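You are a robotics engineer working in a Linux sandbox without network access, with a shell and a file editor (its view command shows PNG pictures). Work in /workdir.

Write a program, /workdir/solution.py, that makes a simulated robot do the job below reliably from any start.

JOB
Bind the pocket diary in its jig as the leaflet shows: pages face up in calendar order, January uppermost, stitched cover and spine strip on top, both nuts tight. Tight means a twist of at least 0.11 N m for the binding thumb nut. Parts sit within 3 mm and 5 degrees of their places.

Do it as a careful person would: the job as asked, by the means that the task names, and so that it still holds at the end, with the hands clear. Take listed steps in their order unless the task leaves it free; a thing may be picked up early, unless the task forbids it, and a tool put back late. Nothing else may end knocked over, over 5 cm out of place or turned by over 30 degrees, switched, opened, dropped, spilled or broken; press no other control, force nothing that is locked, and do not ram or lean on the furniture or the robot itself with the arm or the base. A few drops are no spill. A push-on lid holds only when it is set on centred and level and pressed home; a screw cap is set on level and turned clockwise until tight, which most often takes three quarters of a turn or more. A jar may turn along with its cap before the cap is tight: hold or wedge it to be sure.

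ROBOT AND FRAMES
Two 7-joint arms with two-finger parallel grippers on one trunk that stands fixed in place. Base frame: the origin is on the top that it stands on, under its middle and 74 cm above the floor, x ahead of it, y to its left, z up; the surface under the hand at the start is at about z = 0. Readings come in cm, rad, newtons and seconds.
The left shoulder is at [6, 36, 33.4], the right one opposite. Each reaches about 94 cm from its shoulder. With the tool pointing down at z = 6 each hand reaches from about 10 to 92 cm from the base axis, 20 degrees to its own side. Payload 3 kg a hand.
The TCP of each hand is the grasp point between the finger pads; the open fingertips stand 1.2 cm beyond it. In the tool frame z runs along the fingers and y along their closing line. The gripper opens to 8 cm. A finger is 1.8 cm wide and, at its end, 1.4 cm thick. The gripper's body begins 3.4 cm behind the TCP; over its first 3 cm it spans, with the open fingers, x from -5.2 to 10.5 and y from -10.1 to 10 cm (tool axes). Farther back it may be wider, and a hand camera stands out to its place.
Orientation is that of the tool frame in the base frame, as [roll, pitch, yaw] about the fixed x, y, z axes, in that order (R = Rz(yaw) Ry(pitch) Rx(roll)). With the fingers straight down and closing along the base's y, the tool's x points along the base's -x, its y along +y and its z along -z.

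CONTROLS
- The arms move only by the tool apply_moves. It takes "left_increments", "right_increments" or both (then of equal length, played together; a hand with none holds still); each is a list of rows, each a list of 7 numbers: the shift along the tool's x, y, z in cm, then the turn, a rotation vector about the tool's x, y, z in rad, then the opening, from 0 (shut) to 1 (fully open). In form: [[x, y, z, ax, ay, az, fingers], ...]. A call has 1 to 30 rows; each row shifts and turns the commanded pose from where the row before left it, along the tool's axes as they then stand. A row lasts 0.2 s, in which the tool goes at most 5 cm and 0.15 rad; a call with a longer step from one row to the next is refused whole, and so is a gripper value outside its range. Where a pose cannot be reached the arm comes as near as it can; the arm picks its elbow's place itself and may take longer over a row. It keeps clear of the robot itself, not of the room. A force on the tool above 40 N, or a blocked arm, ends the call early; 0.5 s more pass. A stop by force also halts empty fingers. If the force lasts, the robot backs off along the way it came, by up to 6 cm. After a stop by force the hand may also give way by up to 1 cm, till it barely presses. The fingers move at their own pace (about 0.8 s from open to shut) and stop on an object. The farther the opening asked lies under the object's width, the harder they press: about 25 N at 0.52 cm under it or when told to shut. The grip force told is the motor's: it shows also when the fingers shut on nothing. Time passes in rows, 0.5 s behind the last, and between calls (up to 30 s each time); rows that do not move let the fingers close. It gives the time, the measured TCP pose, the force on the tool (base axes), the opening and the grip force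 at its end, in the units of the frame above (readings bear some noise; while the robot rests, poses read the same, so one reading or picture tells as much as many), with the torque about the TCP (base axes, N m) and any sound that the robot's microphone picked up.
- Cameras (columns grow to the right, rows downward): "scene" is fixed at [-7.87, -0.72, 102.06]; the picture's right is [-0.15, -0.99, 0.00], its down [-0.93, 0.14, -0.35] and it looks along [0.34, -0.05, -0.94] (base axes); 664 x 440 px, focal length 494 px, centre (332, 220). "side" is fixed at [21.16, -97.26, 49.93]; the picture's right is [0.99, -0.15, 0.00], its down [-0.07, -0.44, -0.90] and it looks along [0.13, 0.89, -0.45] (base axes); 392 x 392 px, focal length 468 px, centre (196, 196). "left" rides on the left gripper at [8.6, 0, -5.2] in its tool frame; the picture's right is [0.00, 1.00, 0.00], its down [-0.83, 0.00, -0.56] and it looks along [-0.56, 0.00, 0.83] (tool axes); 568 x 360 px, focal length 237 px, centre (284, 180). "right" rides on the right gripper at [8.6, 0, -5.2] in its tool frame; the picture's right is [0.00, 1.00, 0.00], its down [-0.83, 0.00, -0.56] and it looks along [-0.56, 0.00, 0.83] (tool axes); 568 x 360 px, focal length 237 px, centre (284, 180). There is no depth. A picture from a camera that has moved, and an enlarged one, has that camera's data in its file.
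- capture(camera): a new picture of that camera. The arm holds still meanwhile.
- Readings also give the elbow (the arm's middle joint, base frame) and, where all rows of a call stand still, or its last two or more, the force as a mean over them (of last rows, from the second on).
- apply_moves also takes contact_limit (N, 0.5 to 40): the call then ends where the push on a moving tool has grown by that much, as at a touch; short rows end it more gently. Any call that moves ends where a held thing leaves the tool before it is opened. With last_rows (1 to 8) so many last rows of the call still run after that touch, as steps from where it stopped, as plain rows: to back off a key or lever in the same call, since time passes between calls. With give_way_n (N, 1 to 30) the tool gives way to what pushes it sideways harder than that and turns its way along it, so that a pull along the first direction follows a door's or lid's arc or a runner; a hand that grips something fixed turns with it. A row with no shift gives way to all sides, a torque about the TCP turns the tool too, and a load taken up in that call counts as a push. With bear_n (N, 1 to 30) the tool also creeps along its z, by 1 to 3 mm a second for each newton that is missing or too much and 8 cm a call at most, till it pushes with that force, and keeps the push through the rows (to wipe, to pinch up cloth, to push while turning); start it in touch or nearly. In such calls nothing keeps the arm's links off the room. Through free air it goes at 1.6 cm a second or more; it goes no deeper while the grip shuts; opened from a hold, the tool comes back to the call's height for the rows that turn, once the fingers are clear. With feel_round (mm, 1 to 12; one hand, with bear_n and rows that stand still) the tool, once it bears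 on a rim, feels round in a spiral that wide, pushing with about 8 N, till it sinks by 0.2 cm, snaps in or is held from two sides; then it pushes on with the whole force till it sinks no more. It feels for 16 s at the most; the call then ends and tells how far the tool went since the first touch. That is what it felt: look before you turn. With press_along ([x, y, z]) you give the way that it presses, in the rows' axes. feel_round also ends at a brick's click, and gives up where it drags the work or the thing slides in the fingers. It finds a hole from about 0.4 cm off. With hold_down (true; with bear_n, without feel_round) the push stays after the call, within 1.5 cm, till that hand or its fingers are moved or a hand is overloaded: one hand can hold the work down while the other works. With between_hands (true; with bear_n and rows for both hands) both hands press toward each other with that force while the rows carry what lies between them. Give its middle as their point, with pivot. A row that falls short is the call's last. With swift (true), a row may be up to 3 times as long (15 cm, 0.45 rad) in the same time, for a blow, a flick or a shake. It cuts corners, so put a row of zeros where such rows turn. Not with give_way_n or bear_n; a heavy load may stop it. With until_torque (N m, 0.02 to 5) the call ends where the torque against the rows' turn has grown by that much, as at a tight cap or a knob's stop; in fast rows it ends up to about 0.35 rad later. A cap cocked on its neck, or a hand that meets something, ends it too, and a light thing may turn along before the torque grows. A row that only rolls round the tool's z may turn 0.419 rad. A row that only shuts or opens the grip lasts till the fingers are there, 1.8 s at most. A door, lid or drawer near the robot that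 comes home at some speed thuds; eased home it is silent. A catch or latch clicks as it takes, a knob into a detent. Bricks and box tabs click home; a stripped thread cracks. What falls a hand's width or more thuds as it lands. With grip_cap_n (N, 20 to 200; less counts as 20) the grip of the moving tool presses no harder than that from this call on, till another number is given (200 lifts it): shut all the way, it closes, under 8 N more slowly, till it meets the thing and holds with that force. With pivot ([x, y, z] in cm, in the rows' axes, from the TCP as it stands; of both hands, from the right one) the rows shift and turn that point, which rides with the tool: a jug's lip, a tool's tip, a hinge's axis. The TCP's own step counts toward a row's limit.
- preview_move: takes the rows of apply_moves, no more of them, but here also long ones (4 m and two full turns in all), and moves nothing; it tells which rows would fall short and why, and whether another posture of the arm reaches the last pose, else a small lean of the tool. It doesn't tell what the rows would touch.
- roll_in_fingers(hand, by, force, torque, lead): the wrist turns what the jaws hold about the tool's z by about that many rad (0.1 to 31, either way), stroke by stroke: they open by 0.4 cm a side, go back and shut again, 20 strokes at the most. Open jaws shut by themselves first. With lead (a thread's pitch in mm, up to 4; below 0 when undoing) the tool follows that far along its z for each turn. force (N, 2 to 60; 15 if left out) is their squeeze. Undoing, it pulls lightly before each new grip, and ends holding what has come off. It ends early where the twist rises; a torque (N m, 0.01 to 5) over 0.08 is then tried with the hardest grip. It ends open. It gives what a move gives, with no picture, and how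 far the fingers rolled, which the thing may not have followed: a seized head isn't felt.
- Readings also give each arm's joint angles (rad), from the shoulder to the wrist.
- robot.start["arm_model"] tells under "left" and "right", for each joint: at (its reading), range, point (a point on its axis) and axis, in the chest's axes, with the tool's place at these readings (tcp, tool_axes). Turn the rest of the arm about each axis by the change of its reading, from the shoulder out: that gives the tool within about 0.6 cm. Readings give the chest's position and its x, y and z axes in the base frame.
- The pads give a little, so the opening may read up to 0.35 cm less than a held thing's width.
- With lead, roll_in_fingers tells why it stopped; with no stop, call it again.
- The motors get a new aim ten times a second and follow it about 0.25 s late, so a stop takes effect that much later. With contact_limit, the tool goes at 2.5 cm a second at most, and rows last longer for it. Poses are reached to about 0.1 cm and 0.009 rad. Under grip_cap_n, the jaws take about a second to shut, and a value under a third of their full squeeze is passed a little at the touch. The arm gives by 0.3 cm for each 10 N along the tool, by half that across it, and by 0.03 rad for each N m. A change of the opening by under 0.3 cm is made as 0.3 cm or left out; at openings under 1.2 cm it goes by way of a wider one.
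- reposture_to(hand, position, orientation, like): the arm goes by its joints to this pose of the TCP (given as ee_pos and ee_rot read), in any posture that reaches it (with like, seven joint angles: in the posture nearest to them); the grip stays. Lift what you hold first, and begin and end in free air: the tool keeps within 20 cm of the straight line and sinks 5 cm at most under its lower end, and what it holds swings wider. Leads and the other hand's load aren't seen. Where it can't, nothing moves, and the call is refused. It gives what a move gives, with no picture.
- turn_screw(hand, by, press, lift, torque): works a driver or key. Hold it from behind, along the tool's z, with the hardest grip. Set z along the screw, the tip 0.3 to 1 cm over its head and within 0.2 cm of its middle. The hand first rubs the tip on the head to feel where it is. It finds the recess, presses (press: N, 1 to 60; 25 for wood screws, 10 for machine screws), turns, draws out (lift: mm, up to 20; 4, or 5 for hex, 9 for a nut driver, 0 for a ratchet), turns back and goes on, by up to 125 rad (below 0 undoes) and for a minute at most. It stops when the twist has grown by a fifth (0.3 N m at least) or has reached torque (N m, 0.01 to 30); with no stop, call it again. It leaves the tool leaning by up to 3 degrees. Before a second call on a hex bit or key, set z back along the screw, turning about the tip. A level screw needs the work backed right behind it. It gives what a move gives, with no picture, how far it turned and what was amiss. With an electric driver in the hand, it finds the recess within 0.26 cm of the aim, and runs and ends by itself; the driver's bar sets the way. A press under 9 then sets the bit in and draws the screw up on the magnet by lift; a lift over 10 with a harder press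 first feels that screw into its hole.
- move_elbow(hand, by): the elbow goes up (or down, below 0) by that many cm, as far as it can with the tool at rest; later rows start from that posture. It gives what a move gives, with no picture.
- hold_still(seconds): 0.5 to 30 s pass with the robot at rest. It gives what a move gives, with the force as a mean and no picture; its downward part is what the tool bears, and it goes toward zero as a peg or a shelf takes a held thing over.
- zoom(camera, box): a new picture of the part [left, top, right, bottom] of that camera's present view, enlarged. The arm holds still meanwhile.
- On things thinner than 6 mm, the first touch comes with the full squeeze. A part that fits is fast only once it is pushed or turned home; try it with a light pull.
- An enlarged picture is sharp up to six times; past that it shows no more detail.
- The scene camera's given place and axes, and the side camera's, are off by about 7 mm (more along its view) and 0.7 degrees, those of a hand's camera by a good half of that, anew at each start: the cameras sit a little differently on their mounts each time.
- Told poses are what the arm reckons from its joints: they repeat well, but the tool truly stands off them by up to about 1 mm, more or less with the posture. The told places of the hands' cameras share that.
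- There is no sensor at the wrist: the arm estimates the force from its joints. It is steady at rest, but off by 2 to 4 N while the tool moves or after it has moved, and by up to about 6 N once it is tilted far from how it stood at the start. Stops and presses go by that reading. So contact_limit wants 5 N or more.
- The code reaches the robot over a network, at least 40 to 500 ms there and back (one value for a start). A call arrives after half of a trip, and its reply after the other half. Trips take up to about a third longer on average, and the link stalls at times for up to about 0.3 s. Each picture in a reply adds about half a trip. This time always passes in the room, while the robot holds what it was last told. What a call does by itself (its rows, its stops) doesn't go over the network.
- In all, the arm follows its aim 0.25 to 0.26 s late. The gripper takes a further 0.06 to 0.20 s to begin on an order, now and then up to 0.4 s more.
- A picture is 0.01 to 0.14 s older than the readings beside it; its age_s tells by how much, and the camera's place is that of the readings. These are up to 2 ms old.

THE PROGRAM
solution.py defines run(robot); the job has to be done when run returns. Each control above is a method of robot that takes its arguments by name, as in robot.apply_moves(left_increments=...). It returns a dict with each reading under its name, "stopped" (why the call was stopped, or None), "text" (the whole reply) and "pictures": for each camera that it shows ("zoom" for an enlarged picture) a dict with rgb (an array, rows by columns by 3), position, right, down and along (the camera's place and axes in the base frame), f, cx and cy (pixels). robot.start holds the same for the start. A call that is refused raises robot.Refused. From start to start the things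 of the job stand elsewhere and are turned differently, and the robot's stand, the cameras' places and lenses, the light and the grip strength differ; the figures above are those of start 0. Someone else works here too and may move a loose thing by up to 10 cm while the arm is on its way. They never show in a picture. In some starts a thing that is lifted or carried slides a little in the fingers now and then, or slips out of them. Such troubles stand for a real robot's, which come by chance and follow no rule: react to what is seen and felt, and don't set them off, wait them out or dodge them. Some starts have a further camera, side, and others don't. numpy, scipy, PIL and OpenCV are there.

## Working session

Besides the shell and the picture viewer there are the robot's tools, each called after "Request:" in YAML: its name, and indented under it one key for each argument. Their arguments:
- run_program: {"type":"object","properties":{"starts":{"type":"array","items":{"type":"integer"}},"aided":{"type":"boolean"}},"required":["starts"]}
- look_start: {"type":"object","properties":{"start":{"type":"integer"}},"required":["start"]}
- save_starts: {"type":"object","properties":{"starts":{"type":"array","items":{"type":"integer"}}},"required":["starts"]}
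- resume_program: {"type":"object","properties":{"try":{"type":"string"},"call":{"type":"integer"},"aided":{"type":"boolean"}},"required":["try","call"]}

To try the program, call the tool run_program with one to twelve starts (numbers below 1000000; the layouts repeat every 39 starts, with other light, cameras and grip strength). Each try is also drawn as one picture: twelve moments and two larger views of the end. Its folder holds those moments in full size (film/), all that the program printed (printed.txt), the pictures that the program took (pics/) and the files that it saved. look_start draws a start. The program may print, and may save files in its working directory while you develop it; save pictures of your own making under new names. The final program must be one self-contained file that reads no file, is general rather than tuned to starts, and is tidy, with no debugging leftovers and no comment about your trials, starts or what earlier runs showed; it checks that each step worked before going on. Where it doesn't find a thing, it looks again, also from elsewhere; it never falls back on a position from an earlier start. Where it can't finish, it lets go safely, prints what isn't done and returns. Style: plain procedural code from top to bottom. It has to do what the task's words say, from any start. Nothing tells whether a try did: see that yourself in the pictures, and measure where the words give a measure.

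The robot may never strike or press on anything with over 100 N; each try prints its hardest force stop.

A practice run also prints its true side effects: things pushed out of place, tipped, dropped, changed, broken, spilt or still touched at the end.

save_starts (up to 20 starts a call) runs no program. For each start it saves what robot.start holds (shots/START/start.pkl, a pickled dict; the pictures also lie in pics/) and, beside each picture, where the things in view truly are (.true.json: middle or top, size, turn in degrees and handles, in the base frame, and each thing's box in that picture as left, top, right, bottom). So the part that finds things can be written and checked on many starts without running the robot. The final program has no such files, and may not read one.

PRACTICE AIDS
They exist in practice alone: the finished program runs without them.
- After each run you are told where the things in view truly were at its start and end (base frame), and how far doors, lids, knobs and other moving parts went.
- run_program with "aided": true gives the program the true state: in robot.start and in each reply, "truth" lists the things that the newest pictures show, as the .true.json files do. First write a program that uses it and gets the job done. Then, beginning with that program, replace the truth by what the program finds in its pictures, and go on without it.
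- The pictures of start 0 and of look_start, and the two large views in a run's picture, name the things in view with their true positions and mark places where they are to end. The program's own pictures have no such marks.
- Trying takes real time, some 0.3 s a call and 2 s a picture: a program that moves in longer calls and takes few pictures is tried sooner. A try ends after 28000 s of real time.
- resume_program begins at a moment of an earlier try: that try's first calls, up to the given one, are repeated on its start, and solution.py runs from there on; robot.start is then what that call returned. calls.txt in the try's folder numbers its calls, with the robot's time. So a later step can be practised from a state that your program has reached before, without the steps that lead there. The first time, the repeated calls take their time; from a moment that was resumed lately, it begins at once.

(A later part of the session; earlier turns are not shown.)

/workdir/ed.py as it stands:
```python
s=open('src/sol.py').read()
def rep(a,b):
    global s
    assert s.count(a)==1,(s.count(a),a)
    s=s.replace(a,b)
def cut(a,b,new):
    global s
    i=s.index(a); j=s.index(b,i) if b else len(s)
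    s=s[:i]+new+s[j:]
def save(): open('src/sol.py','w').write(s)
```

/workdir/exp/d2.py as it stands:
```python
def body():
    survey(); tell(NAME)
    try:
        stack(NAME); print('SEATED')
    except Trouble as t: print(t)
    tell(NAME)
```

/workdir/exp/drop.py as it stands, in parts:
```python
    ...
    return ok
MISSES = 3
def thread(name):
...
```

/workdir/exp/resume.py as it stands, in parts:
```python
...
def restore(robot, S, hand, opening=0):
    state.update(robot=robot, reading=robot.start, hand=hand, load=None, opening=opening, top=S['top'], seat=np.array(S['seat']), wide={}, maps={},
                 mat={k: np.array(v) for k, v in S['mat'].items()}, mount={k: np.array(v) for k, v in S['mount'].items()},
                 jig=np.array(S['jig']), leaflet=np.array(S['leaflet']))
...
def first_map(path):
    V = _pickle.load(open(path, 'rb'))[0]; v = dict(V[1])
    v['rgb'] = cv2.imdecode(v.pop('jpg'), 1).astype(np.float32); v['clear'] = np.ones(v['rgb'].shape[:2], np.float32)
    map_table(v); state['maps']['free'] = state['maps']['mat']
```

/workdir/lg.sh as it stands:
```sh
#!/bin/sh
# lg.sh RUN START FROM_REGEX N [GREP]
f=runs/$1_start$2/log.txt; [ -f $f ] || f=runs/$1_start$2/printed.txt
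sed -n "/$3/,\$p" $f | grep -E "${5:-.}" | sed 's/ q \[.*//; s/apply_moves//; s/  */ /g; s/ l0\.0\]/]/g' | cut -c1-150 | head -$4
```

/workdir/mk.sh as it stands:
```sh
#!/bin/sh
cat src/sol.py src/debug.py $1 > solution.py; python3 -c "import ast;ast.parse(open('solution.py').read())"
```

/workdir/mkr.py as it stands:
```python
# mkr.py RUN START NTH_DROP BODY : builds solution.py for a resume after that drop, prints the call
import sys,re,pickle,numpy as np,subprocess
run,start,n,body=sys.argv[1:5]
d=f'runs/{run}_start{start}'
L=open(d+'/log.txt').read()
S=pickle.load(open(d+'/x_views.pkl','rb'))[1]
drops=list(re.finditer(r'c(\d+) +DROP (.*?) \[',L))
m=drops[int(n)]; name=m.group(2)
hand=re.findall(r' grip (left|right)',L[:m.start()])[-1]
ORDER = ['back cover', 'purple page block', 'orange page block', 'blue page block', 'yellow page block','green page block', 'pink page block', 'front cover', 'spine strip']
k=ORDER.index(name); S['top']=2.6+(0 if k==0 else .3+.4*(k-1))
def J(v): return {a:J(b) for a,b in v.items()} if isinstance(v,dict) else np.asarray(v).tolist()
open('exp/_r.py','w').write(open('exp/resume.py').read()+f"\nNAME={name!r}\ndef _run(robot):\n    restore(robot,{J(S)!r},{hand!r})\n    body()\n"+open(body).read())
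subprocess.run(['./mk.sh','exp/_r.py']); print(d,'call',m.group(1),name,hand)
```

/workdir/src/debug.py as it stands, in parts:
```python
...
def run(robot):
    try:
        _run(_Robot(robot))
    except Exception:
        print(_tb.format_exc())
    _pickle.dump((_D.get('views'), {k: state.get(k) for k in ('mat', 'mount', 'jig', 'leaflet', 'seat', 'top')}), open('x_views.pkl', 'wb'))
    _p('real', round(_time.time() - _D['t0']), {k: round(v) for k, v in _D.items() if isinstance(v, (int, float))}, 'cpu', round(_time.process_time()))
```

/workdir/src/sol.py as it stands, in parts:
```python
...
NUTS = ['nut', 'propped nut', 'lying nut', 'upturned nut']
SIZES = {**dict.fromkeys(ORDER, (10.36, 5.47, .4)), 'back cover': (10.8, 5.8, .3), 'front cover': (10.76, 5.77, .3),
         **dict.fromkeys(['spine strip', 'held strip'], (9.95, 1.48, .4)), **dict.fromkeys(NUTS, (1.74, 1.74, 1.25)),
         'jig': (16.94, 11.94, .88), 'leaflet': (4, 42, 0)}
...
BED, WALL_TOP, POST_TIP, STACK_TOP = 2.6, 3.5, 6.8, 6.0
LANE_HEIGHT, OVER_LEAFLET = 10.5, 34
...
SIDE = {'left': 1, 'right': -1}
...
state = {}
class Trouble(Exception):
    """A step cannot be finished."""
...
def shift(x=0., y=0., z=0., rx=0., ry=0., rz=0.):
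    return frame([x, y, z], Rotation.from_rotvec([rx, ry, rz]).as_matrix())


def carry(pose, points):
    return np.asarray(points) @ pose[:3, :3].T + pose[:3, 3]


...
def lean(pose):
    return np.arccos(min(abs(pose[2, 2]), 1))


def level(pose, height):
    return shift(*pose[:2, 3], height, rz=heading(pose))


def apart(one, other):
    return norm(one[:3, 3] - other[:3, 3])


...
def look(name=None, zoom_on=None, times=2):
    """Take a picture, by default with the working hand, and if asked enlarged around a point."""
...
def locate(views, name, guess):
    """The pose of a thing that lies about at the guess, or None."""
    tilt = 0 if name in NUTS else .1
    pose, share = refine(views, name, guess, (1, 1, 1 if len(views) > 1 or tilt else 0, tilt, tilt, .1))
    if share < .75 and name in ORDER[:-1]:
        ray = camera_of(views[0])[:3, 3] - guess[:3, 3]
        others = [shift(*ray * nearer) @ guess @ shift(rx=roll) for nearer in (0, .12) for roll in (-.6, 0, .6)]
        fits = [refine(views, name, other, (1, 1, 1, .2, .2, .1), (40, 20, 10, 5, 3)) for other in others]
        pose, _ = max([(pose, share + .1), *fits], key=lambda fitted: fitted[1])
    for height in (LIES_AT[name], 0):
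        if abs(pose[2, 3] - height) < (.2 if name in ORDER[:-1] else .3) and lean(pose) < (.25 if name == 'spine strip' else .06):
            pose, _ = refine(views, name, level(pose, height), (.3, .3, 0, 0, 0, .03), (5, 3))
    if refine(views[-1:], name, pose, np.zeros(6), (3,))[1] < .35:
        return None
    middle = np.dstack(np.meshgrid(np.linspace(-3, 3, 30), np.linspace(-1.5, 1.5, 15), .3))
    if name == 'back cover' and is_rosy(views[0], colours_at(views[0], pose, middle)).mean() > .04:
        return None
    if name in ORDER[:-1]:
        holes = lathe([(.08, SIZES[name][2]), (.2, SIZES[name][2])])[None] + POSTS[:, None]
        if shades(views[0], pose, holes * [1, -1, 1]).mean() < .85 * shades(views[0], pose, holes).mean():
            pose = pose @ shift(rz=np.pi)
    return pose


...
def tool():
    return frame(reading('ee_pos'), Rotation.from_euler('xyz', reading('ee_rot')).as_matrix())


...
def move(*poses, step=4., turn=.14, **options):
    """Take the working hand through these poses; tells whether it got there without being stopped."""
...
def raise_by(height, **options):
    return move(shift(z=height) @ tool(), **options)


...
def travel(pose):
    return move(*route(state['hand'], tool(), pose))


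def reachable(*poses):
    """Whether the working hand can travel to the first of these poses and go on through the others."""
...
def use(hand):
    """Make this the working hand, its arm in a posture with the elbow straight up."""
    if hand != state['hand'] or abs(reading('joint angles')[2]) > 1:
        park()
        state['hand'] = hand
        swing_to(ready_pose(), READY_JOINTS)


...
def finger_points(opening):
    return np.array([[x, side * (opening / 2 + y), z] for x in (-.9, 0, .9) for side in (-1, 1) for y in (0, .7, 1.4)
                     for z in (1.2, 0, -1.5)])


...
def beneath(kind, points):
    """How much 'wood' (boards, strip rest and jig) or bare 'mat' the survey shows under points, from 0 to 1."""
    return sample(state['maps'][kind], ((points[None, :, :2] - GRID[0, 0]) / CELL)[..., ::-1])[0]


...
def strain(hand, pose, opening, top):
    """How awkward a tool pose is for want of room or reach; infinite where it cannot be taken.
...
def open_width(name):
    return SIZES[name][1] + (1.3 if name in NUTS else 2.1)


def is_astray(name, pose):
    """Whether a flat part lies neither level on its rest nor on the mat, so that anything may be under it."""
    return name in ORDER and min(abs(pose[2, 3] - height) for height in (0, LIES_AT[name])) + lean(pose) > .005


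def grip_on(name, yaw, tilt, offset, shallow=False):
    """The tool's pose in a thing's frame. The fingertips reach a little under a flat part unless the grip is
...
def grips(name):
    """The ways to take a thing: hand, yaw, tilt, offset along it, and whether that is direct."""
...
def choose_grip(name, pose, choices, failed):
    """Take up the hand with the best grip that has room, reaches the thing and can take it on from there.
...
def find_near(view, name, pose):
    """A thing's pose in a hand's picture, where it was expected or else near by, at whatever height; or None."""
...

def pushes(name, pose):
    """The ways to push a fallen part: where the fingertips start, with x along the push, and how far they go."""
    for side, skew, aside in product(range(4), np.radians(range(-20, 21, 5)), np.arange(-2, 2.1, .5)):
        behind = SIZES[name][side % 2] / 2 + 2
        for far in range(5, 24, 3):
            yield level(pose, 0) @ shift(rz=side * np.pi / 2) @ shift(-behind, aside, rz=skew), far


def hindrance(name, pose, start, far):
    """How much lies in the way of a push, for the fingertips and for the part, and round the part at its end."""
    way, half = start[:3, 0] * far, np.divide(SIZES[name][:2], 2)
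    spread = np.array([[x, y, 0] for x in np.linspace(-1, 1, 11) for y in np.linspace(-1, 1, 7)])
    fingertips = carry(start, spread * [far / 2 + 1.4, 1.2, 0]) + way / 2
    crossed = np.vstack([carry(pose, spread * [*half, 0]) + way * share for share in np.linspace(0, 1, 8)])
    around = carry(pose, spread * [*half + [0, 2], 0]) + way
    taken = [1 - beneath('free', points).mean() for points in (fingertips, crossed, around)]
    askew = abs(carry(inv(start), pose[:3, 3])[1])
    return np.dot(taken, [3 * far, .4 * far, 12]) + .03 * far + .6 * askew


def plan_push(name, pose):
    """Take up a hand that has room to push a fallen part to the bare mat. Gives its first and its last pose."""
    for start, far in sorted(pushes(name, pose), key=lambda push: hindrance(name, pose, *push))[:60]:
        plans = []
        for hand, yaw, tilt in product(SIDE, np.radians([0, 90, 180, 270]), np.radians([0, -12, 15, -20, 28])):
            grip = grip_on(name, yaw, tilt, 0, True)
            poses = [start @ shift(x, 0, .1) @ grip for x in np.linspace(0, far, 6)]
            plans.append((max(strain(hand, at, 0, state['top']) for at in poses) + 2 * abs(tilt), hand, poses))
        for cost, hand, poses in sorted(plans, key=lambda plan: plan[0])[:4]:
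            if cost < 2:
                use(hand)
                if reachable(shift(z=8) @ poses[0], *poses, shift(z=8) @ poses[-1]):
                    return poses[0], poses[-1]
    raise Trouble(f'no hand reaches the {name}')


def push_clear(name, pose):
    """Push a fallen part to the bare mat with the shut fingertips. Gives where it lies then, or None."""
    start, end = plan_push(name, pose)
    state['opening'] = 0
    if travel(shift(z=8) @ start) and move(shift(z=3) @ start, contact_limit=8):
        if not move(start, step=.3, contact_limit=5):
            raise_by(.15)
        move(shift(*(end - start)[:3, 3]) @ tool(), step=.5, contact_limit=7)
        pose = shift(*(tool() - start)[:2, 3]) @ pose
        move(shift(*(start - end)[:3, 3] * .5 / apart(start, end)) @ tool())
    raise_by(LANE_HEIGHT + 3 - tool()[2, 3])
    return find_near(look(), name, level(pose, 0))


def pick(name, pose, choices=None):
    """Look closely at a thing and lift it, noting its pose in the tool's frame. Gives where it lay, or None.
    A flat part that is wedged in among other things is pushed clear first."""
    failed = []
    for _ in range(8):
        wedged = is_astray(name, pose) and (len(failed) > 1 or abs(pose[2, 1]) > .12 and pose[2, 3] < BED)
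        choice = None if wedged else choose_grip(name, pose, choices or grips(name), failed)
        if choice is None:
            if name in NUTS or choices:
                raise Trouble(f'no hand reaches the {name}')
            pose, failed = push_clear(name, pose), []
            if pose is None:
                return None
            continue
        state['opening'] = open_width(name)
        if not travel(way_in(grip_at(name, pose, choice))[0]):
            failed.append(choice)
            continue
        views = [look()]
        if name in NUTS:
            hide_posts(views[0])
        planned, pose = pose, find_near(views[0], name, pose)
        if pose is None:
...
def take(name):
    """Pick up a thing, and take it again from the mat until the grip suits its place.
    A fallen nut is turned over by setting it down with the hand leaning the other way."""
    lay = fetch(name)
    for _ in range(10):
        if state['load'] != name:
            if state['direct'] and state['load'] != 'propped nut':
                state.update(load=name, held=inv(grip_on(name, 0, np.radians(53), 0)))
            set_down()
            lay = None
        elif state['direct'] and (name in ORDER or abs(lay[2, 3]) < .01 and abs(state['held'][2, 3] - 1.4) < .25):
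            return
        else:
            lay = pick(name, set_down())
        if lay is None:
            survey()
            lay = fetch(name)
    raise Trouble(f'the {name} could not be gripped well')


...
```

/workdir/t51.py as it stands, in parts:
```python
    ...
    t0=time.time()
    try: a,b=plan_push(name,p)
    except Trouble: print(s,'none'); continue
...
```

```bash
cd /workdir && cat > /tmp/e.py <<'EOF'
exec(open('ed.py').read())
cut('def hindrance(', 'def pick(', '''def hindrance(name, pose, start, far):
    """How much lies in the way of a push, for the fingertips and for the part, and round the part at its end."""
    way, half = start[:3, 0] * far, np.divide(SIZES[name][:2], 2)
    spread = np.array([[x, y, 0] for x in np.linspace(-1, 1, 11) for y in np.linspace(-1, 1, 7)])
    fingertips = carry(start, spread * [far / 2 + 1.4, 1.2, 0]) + way / 2
    crossed = np.vstack([carry(pose, spread * [*half, 0]) + way * share for share in np.linspace(0, 1, 8)])
    around = carry(pose, spread * [*half + [0, 2], 0]) + way
    taken = [1 - beneath('free', points).mean() for points in (fingertips, crossed, around)]
    askew = abs(carry(inv(start), pose[:3, 3])[1])
    return np.dot(taken, [3 * far, .4 * far, 12]) + .03 * far + .6 * askew if taken[0] < .12 else np.inf


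def plan_push(name, pose):
    """Take up a hand that has room to push a fallen part to the bare mat. Gives its first and last pose, or None."""
    ways = sorted([(hindrance(name, pose, *push), *push) for push in pushes(name, pose)], key=lambda way: way[0])
    for _, start, far in [way for way in ways[:60] if way[0] < np.inf]:
        plans = []
        for hand, yaw, tilt in product(SIDE, np.radians([0, 90, 180, 270]), np.radians([0, -12, 15, -20, 28])):
            grip = grip_on(name, yaw, tilt, 0, True)
            poses = [start @ shift(x, 0, .1) @ grip for x in np.linspace(0, far, 6)]
            plans.append((max(strain(hand, at, 0, state['top']) for at in poses) + 2 * abs(tilt), hand, poses))
        for cost, hand, poses in sorted(plans, key=lambda plan: plan[0])[:4]:
            if cost < 2:
                use(hand)
                if reachable(shift(z=8) @ poses[0], *poses, shift(z=8) @ poses[-1]):
                    return poses[0], poses[-1]
    return None


def push_clear(name, pose, start, end):
    """Push a fallen part with the shut fingertips. Gives where it lies then, or None."""
    state['opening'] = 0
    if travel(shift(z=8) @ start) and move(shift(z=3) @ start, contact_limit=8):
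        if not move(start, step=.3, contact_limit=5):
            raise_by(.15)
        move(shift(*(end - start)[:3, 3]) @ tool(), step=.5, contact_limit=7)
        pose = shift(*(tool() - start)[:2, 3]) @ pose
        move(shift(*(start - end)[:3, 3] * .5 / apart(start, end)) @ tool())
    raise_by(LANE_HEIGHT + 3 - tool()[2, 3])
    return find_near(look(), name, level(pose, 0))


''')
rep('''        wedged = is_astray(name, pose) and (len(failed) > 1 or abs(pose[2, 1]) > .12 and pose[2, 3] < BED)
        choice = None if wedged else choose_grip(name, pose, choices or grips(name), failed)
        if choice is None:
            if name in NUTS or choices:
                raise Trouble(f'no hand reaches the {name}')
            pose, failed = push_clear(name, pose), []
            if pose is None:
                return None
            continue
''','''        choice = choose_grip(name, pose, choices or grips(name), failed)
        wedged = is_astray(name, pose) and (len(failed) > 1 or abs(pose[2, 1]) > .12 and pose[2, 3] < BED)
        push = plan_push(name, pose) if name in ORDER and not choices and (wedged or not choice) else None
        if push:
            pose, failed = push_clear(name, pose, *push), []
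            if pose is None:
                return None
            continue
        if not choice:
            raise Trouble(f'no hand reaches the {name}')
        use(choice[0])
''')
rep('''        if abs(pose[2, 3] - height) < (.2 if name in ORDER[:-1] else .3) and lean(pose) < (.25 if name == 'spine strip' else .06):
''','''        if abs(pose[2, 3] - height) < leeway and lean(pose) < (.25 if name == 'spine strip' else .06):
''')
rep('''    tilt = 0 if name in NUTS else .1
''','''    tilt, leeway = 0 if name in NUTS else .1, .2 if name in ORDER[:-1] else .3
''')
save()
EOF
python3 /tmp/e.py
sed -i 's/    try: a,b=plan_push(name,p)/    try: a,b=plan_push(name,p)/; s/except Trouble: print(s,.none.); continue/except TypeError: print(s,"none"); continue/' t51.py
python3 t51.py
python3 - <<'EOF'
s=open('/workdir/mkr.py').read()
s=s.replace("""    restore(robot,{J(S)!r},{hand!r})\\n    body()""","""    restore(robot,{J(S)!r},{hand!r})\\n    first_map('/workdir/{d}/x_views.pkl')\\n    body()""")
open('/workdir/mkr.py','w').write(s)
EOF
grep -n first_map mkr.py; python3 mkr.py 060 243 0 exp/d2.py
```

```text
233 back c 21 left [42.6  9.8  1.3] [19.7  7.8  1.3] yaw 5 tilt 0 1.5s
234 orange 8 left [35.5  8.1  1.4] [21.7  5.5  1.4] yaw -80 tilt 0 1.6s
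235 back c 6 left [41.2 -4.3  1.4] [24.3 -6.1  1.4] yaw -174 tilt 0 1.6s
236 none
237 none
242 none
243 purple 16 left [37.2 -2.8  1.4] [23.2 -2.8  1.4] yaw -90 tilt 0 1.5s
244 none
244 yellow 14 left [22.1  2.2  1.3] [38.8  5.4  1.3] yaw -79 tilt 0 1.6s
13:open('exp/_r.py','w').write(open('exp/resume.py').read()+f"\nNAME={name!r}\ndef _run(robot):\n    restore(robot,{J(S)!r},{hand!r})\n    first_map('/workdir/{d}/x_views.pkl')\n    body()\n"+open(body).read())
runs/060_start243 call 81 purple page block left
```

Request:
resume_program:
  try: "060_start243"
  call: 81
  aided: true

```text
start 243: the program ran to its end; ended at 269 s after 57 calls; force stops 0; side effects: none; picture: runs/065_start243/film.png
truly, at the start (base frame, cm): back cover middle [37.1, 17.1, 4.1], turned -88.0 degrees; purple page block middle [25.5, -19.2, 2.2], turned -89.0 degrees; orange page block middle [22.9, 25.6, 2.2], turned -88.0 degrees; blue page block middle [39.2, -10.0, 2.2], turned -89.0 degrees; yellow page block middle [23.3, 16.6, 2.2], turned -88.0 degrees; green page block middle [39.3, -19.0, 2.2], turned -89.0 degrees; pink page block middle [36.7, 26.1, 2.2], turned -88.0 degrees; stitched front cover middle [25.4, -10.2, 2.2], turned -89.0 degrees; spine strip middle [36.6, -28.0, 1.8], turned -90.0 degrees; binding thumb nut middle [37.0, -35.1, 0.6], turned -135.0 degrees; binding thumb nut middle [14.8, -4.3, 0.6], turned 107.0 degrees; leaflet middle [59.5, 3.0, 13.3], turned -93.0 degrees; gathering board middle [32.4, -14.6, 1.0], turned -89.0 degrees
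truly, at the end (base frame, cm): back cover middle [31.6, 5.0, 4.7], turned -90.0 degrees; purple page block middle [31.7, 5.0, 3.1], turned -90.0 degrees; orange page block middle [22.9, 25.6, 2.2], turned -88.0 degrees; blue page block middle [39.2, -10.0, 2.2], turned -89.0 degrees; yellow page block middle [23.3, 16.6, 2.2], turned -88.0 degrees; green page block middle [39.3, -19.0, 2.2], turned -89.0 degrees; pink page block middle [36.7, 26.1, 2.2], turned -88.0 degrees; stitched front cover middle [25.4, -10.2, 2.2], turned -89.0 degrees; spine strip middle [36.6, -28.0, 1.8], turned -90.0 degrees; binding thumb nut middle [37.0, -35.1, 0.6], turned -135.0 degrees; binding thumb nut middle [9.8, -4.4, 0.6], turned 105.0 degrees; gathering board middle [30.0, 21.3, 1.0], turned -88.0 degrees; gathering board middle [32.4, -14.6, 1.0], turned -89.0 degrees; leaflet middle [59.5, 3.0, 13.3], turned -93.0 degrees; strip rest middle [31.6, -28.0, 0.8], turned -90.0 degrees
TRUE purple page block [30.0, -1.8, 1.0] [0.0, 1.9] yaw 1.0 tilt 16
SEATED
TRUE purple page block [31.7, 5.0, 3.1] [2.9, 3.3] yaw 0.0 tilt 0
```

```bash
cd /workdir && ./lg.sh 065 243 survey 60 'push|pick|grip|close_on|seated|!|set_down'; python3 mkr.py 060 233 0 exp/d2.py
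```

```text
144s c3 pick purple page block [29.50 -2.00 2.00 y0.0] None
155s c5 grip left [0. 0.] (1.5, True) previews 1
160s c8 grip left [0. 0.] (1.5, True) previews 2
160s c8 plan_push purple page block [30.02 -1.80 0.63 y0.3 l14.0]
160s c9 = plan_push ([37.21 -2.76 1.35 y-89.7],[23.21 -2.84 1.35 y-89.7])
160s c9 push_clear purple page block [30.02 -1.80 0.63 y0.3 l14.0] [37.21 -2.76 1.35 y-89.7] [23.21 -2.84 1.35 y-89.7]
176s c13 ! stopped in row 4 (left hand): touch; the commanded [36.18, -2.81, 1.47] F [0.7, 0.5, 0.0] w 0.0 q 
180s c16 = push_clear [29.28 -2.10 0.42 y-0.9 l17.5]
180s c17 grip left [ 0. -20.] (1.5, True) previews 4
180s c17 plan_push purple page block [29.28 -2.10 0.42 y-0.9 l17.5]
180s c18 = plan_push ([36.44 -3.21 1.35 y89.1],[22.44 -2.99 1.35 y89.1])
180s c18 push_clear purple page block [29.28 -2.10 0.42 y-0.9 l17.5] [36.44 -3.21 1.35 y89.1] [22.44 -2.99 1.35 y89.1]
207s c25 = push_clear [15.90 -2.88 -0.00 y-0.5]
235s c30 grip left [180. 0.] (0, True) previews 6
246s c35 ! stopped in row 15 (left hand): touch; the commande [15.74, -3.0, 1.25] F [1.1, -0.9, 2.9] w 7.55 q 
252s c37 = close_on True
254s c40 = pick [15.70 -3.09 -0.00 y-0.7]
269s c57 = is_seated True
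runs/060_start233 call 55 back cover left
```

Request:
resume_program:
  try: "060_start233"
  call: 55
  aided: true

```text
start 233: the program ran to its end; ended at 204 s after 49 calls; force stops 0; side effects: none; picture: runs/066_start233/film.png
truly, at the start (base frame, cm): back cover middle [36.5, 15.8, 4.1], turned -105.0 degrees; purple page block middle [19.6, -20.9, 2.2], turned -93.0 degrees; orange page block middle [25.6, 28.2, 2.2], turned -105.0 degrees; blue page block middle [33.9, -12.7, 2.2], turned -93.0 degrees; yellow page block middle [23.2, 19.5, 2.2], turned -105.0 degrees; green page block middle [33.4, -21.7, 2.2], turned -93.0 degrees; pink page block middle [38.9, 24.6, 2.2], turned -105.0 degrees; stitched front cover middle [20.1, -12.0, 2.2], turned -93.0 degrees; spine strip middle [31.6, -35.4, 1.8], turned -73.0 degrees; binding thumb nut middle [43.1, -12.3, 0.6], turned 4.0 degrees; binding thumb nut middle [42.1, -4.9, 0.6], turned 92.0 degrees; leaflet middle [58.0, -2.4, 13.3], turned -94.0 degrees; gathering board middle [31.0, 22.0, 1.0], turned -105.0 degrees; gathering board middle [26.7, -16.9, 1.0], turned -93.0 degrees
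truly, at the end (base frame, cm): back cover middle [26.6, 0.0, 4.7], turned -90.0 degrees; purple page block middle [19.6, -20.9, 2.2], turned -93.0 degrees; orange page block middle [22.2, 31.4, 2.2], turned -119.0 degrees; blue page block middle [33.9, -12.7, 2.2], turned -93.0 degrees; yellow page block middle [17.8, 23.5, 2.2], turned -119.0 degrees; green page block middle [33.4, -21.7, 2.2], turned -93.0 degrees; pink page block middle [34.2, 24.6, 2.2], turned -119.0 degrees; stitched front cover middle [20.1, -12.0, 2.2], turned -93.0 degrees; spine strip middle [31.6, -35.4, 1.8], turned -73.0 degrees; binding thumb nut middle [43.1, -12.3, 0.6], turned 4.0 degrees; binding thumb nut middle [42.1, -4.9, 0.6], turned 92.0 degrees; gathering board middle [26.7, -16.9, 1.0], turned -93.0 degrees; gathering board middle [25.9, 24.2, 1.0], turned -119.0 degrees; leaflet middle [58.0, -2.4, 13.3], turned -94.0 degrees; strip rest middle [26.9, -36.9, 0.8], turned -73.0 degrees
TRUE back cover [35.1, 10.5, 3.0] [0.0, 6.0] yaw -15.0 tilt 21
SEATED
TRUE back cover [26.6, 0.0, 4.7] [2.6, 6.8] yaw 0.0 tilt 0
```

```bash
cd /workdir && ./lg.sh 066 233 survey 60 'push|pick|grip|close_on|seated|!|set_down'; ls runs/066_start233 runs/066_start233/film
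```

```text
111s c3 pick back cover [35.00 11.00 2.00 y-18.0] None
118s c5 grip left [0. 0.] (0, True) previews 1
122s c7 grip None previews 1
122s c7 plan_push back cover [35.32 11.24 0.89 y-14.9 l19.5]
122s c8 = plan_push ([42.60 9.81 1.35 y5.1],[19.69 7.79 1.35 y5.1])
122s c8 push_clear back cover [35.32 11.24 0.89 y-14.9 l19.5] [42.60 9.81 1.35 y5.1] [19.69 7.79 1.35 y5.1]
146s c16 = push_clear [16.74 13.60 0.33 y-102.9 l3.5]
162s c20 grip right [180. 0.] (0, True) previews 3
178s c26 = close_on True
181s c29 = pick [16.69 13.74 0.23 y-103.5 l4.0]
203s c49 = is_seated True
runs/066_start233:
calls.txt
film
film.png
log.txt
pics
printed.txt
solution.py
x_views.pkl

runs/066_start233/film:
00_0s.png
01_18s.png
02_39s.png
03_54s.png
04_73s.png
05_88s.png
06_111s.png
07_118s.png
08_144s.png
09_162s.png
10_190s.png
11_204s.png
```

View /workdir/runs/066_start233/film.png

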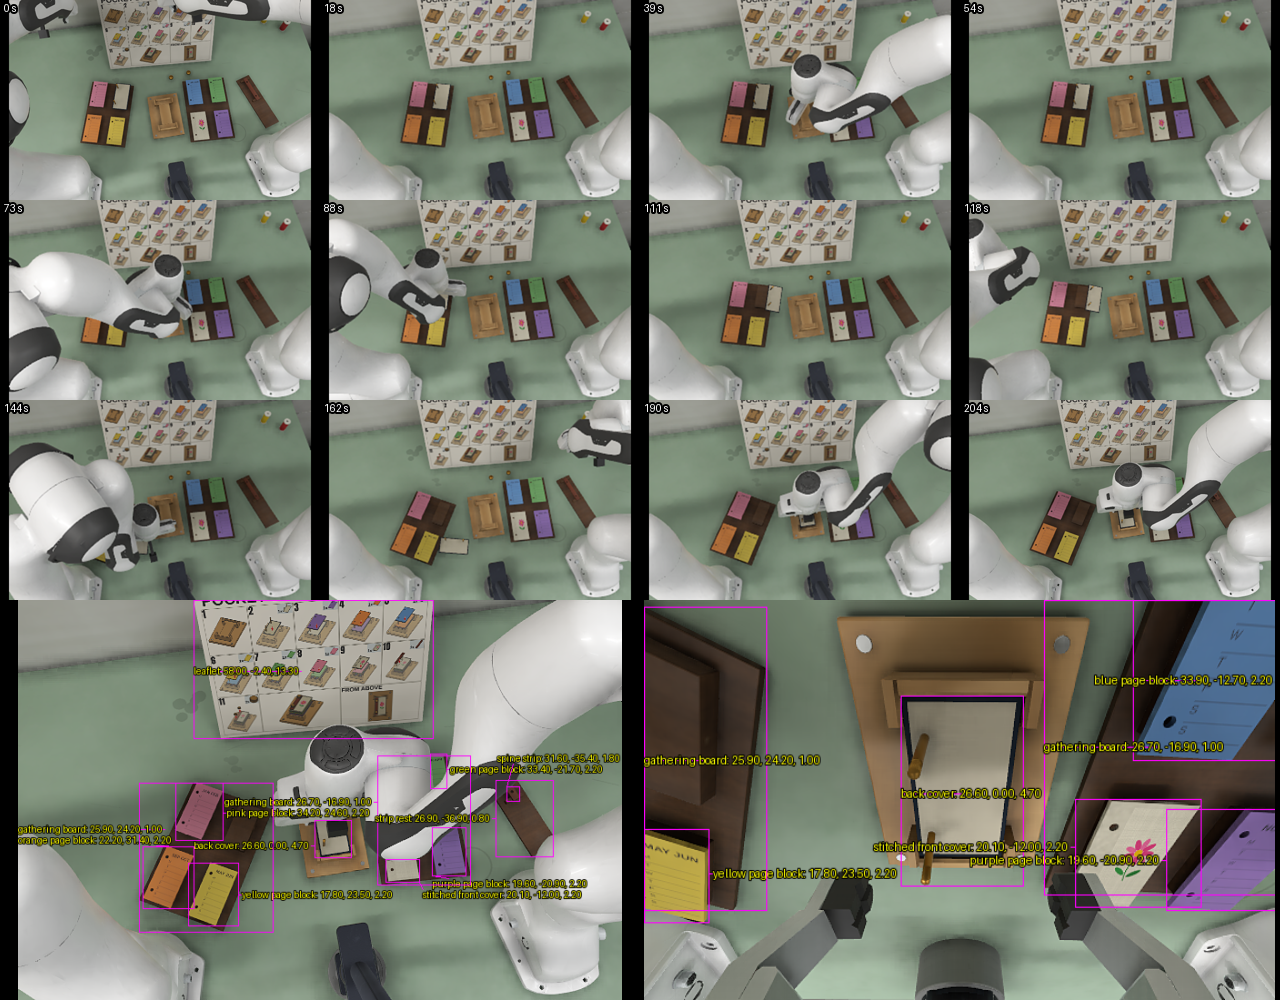

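```bash
cd /workdir && cat > /tmp/e.py <<'EOF'
exec(open('ed.py').read())
rep('''def pushes(name, pose):''','''def is_wedged(name, pose):
    """Whether a fallen flat part leans on something or lies on the mat with no room for the fingers beside it."""
    room = beneath('free', carry(pose @ grip_on(name, 0, 0, 0), finger_points(open_width(name)))).mean()
    return pose[2, 3] < BED and abs(pose[2, 1]) > .12 or pose[2, 3] < .3 and room < .6


def pushes(name, pose):''')
rep('''    """Take up a hand that has room to push a fallen part to the bare mat. Gives its first and last pose, or None."""''',
'''    """Take up a hand that has room to push a fallen part toward the bare mat.
    Gives the hand's poses before and after the first stretch of that way, or None."""''')
rep('''            poses = [start @ shift(x, 0, .1) @ grip for x in np.linspace(0, far, 6)]''','''            poses = [start @ shift(x, 0, .1) @ grip for x in np.linspace(0, min(far, 9), 4)]''')
rep('''        move(shift(*(end - start)[:3, 3]) @ tool(), step=.5, contact_limit=7)
        pose =''','''        move(shift(*(end - start)[:3, 3]) @ tool(), step=.5, contact_limit=9)
        pose =''')
rep('''    for _ in range(8):
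        choice = choose_grip(name, pose, choices or grips(name), failed)
        wedged = is_astray(name, pose) and (len(failed) > 1 or abs(pose[2, 1]) > .12 and pose[2, 3] < BED)
        push = plan_push(name, pose) if name in ORDER and not choices and (wedged or not choice) else None
''','''    for _ in range(10):
        choice = choose_grip(name, pose, choices or grips(name), failed)
        fallen = name in ORDER and not choices and (pose[2, 3] < .3 or is_astray(name, pose))
        push = plan_push(name, pose) if fallen and (not choice or len(failed) > 1 or is_wedged(name, pose)) else None
''')
save()
EOF
python3 /tmp/e.py
sed -i 's/^MISSES = 3/MISSES = 7/' exp/drop.py
sed -i 's/        print(_tb.format_exc())/        print(_tb.format_exc()[-(900 if "SystemError" not in _tb.format_exc() else 22):])/' src/debug.py
./mk.sh exp/drop.py
```

```text
(no output)
```

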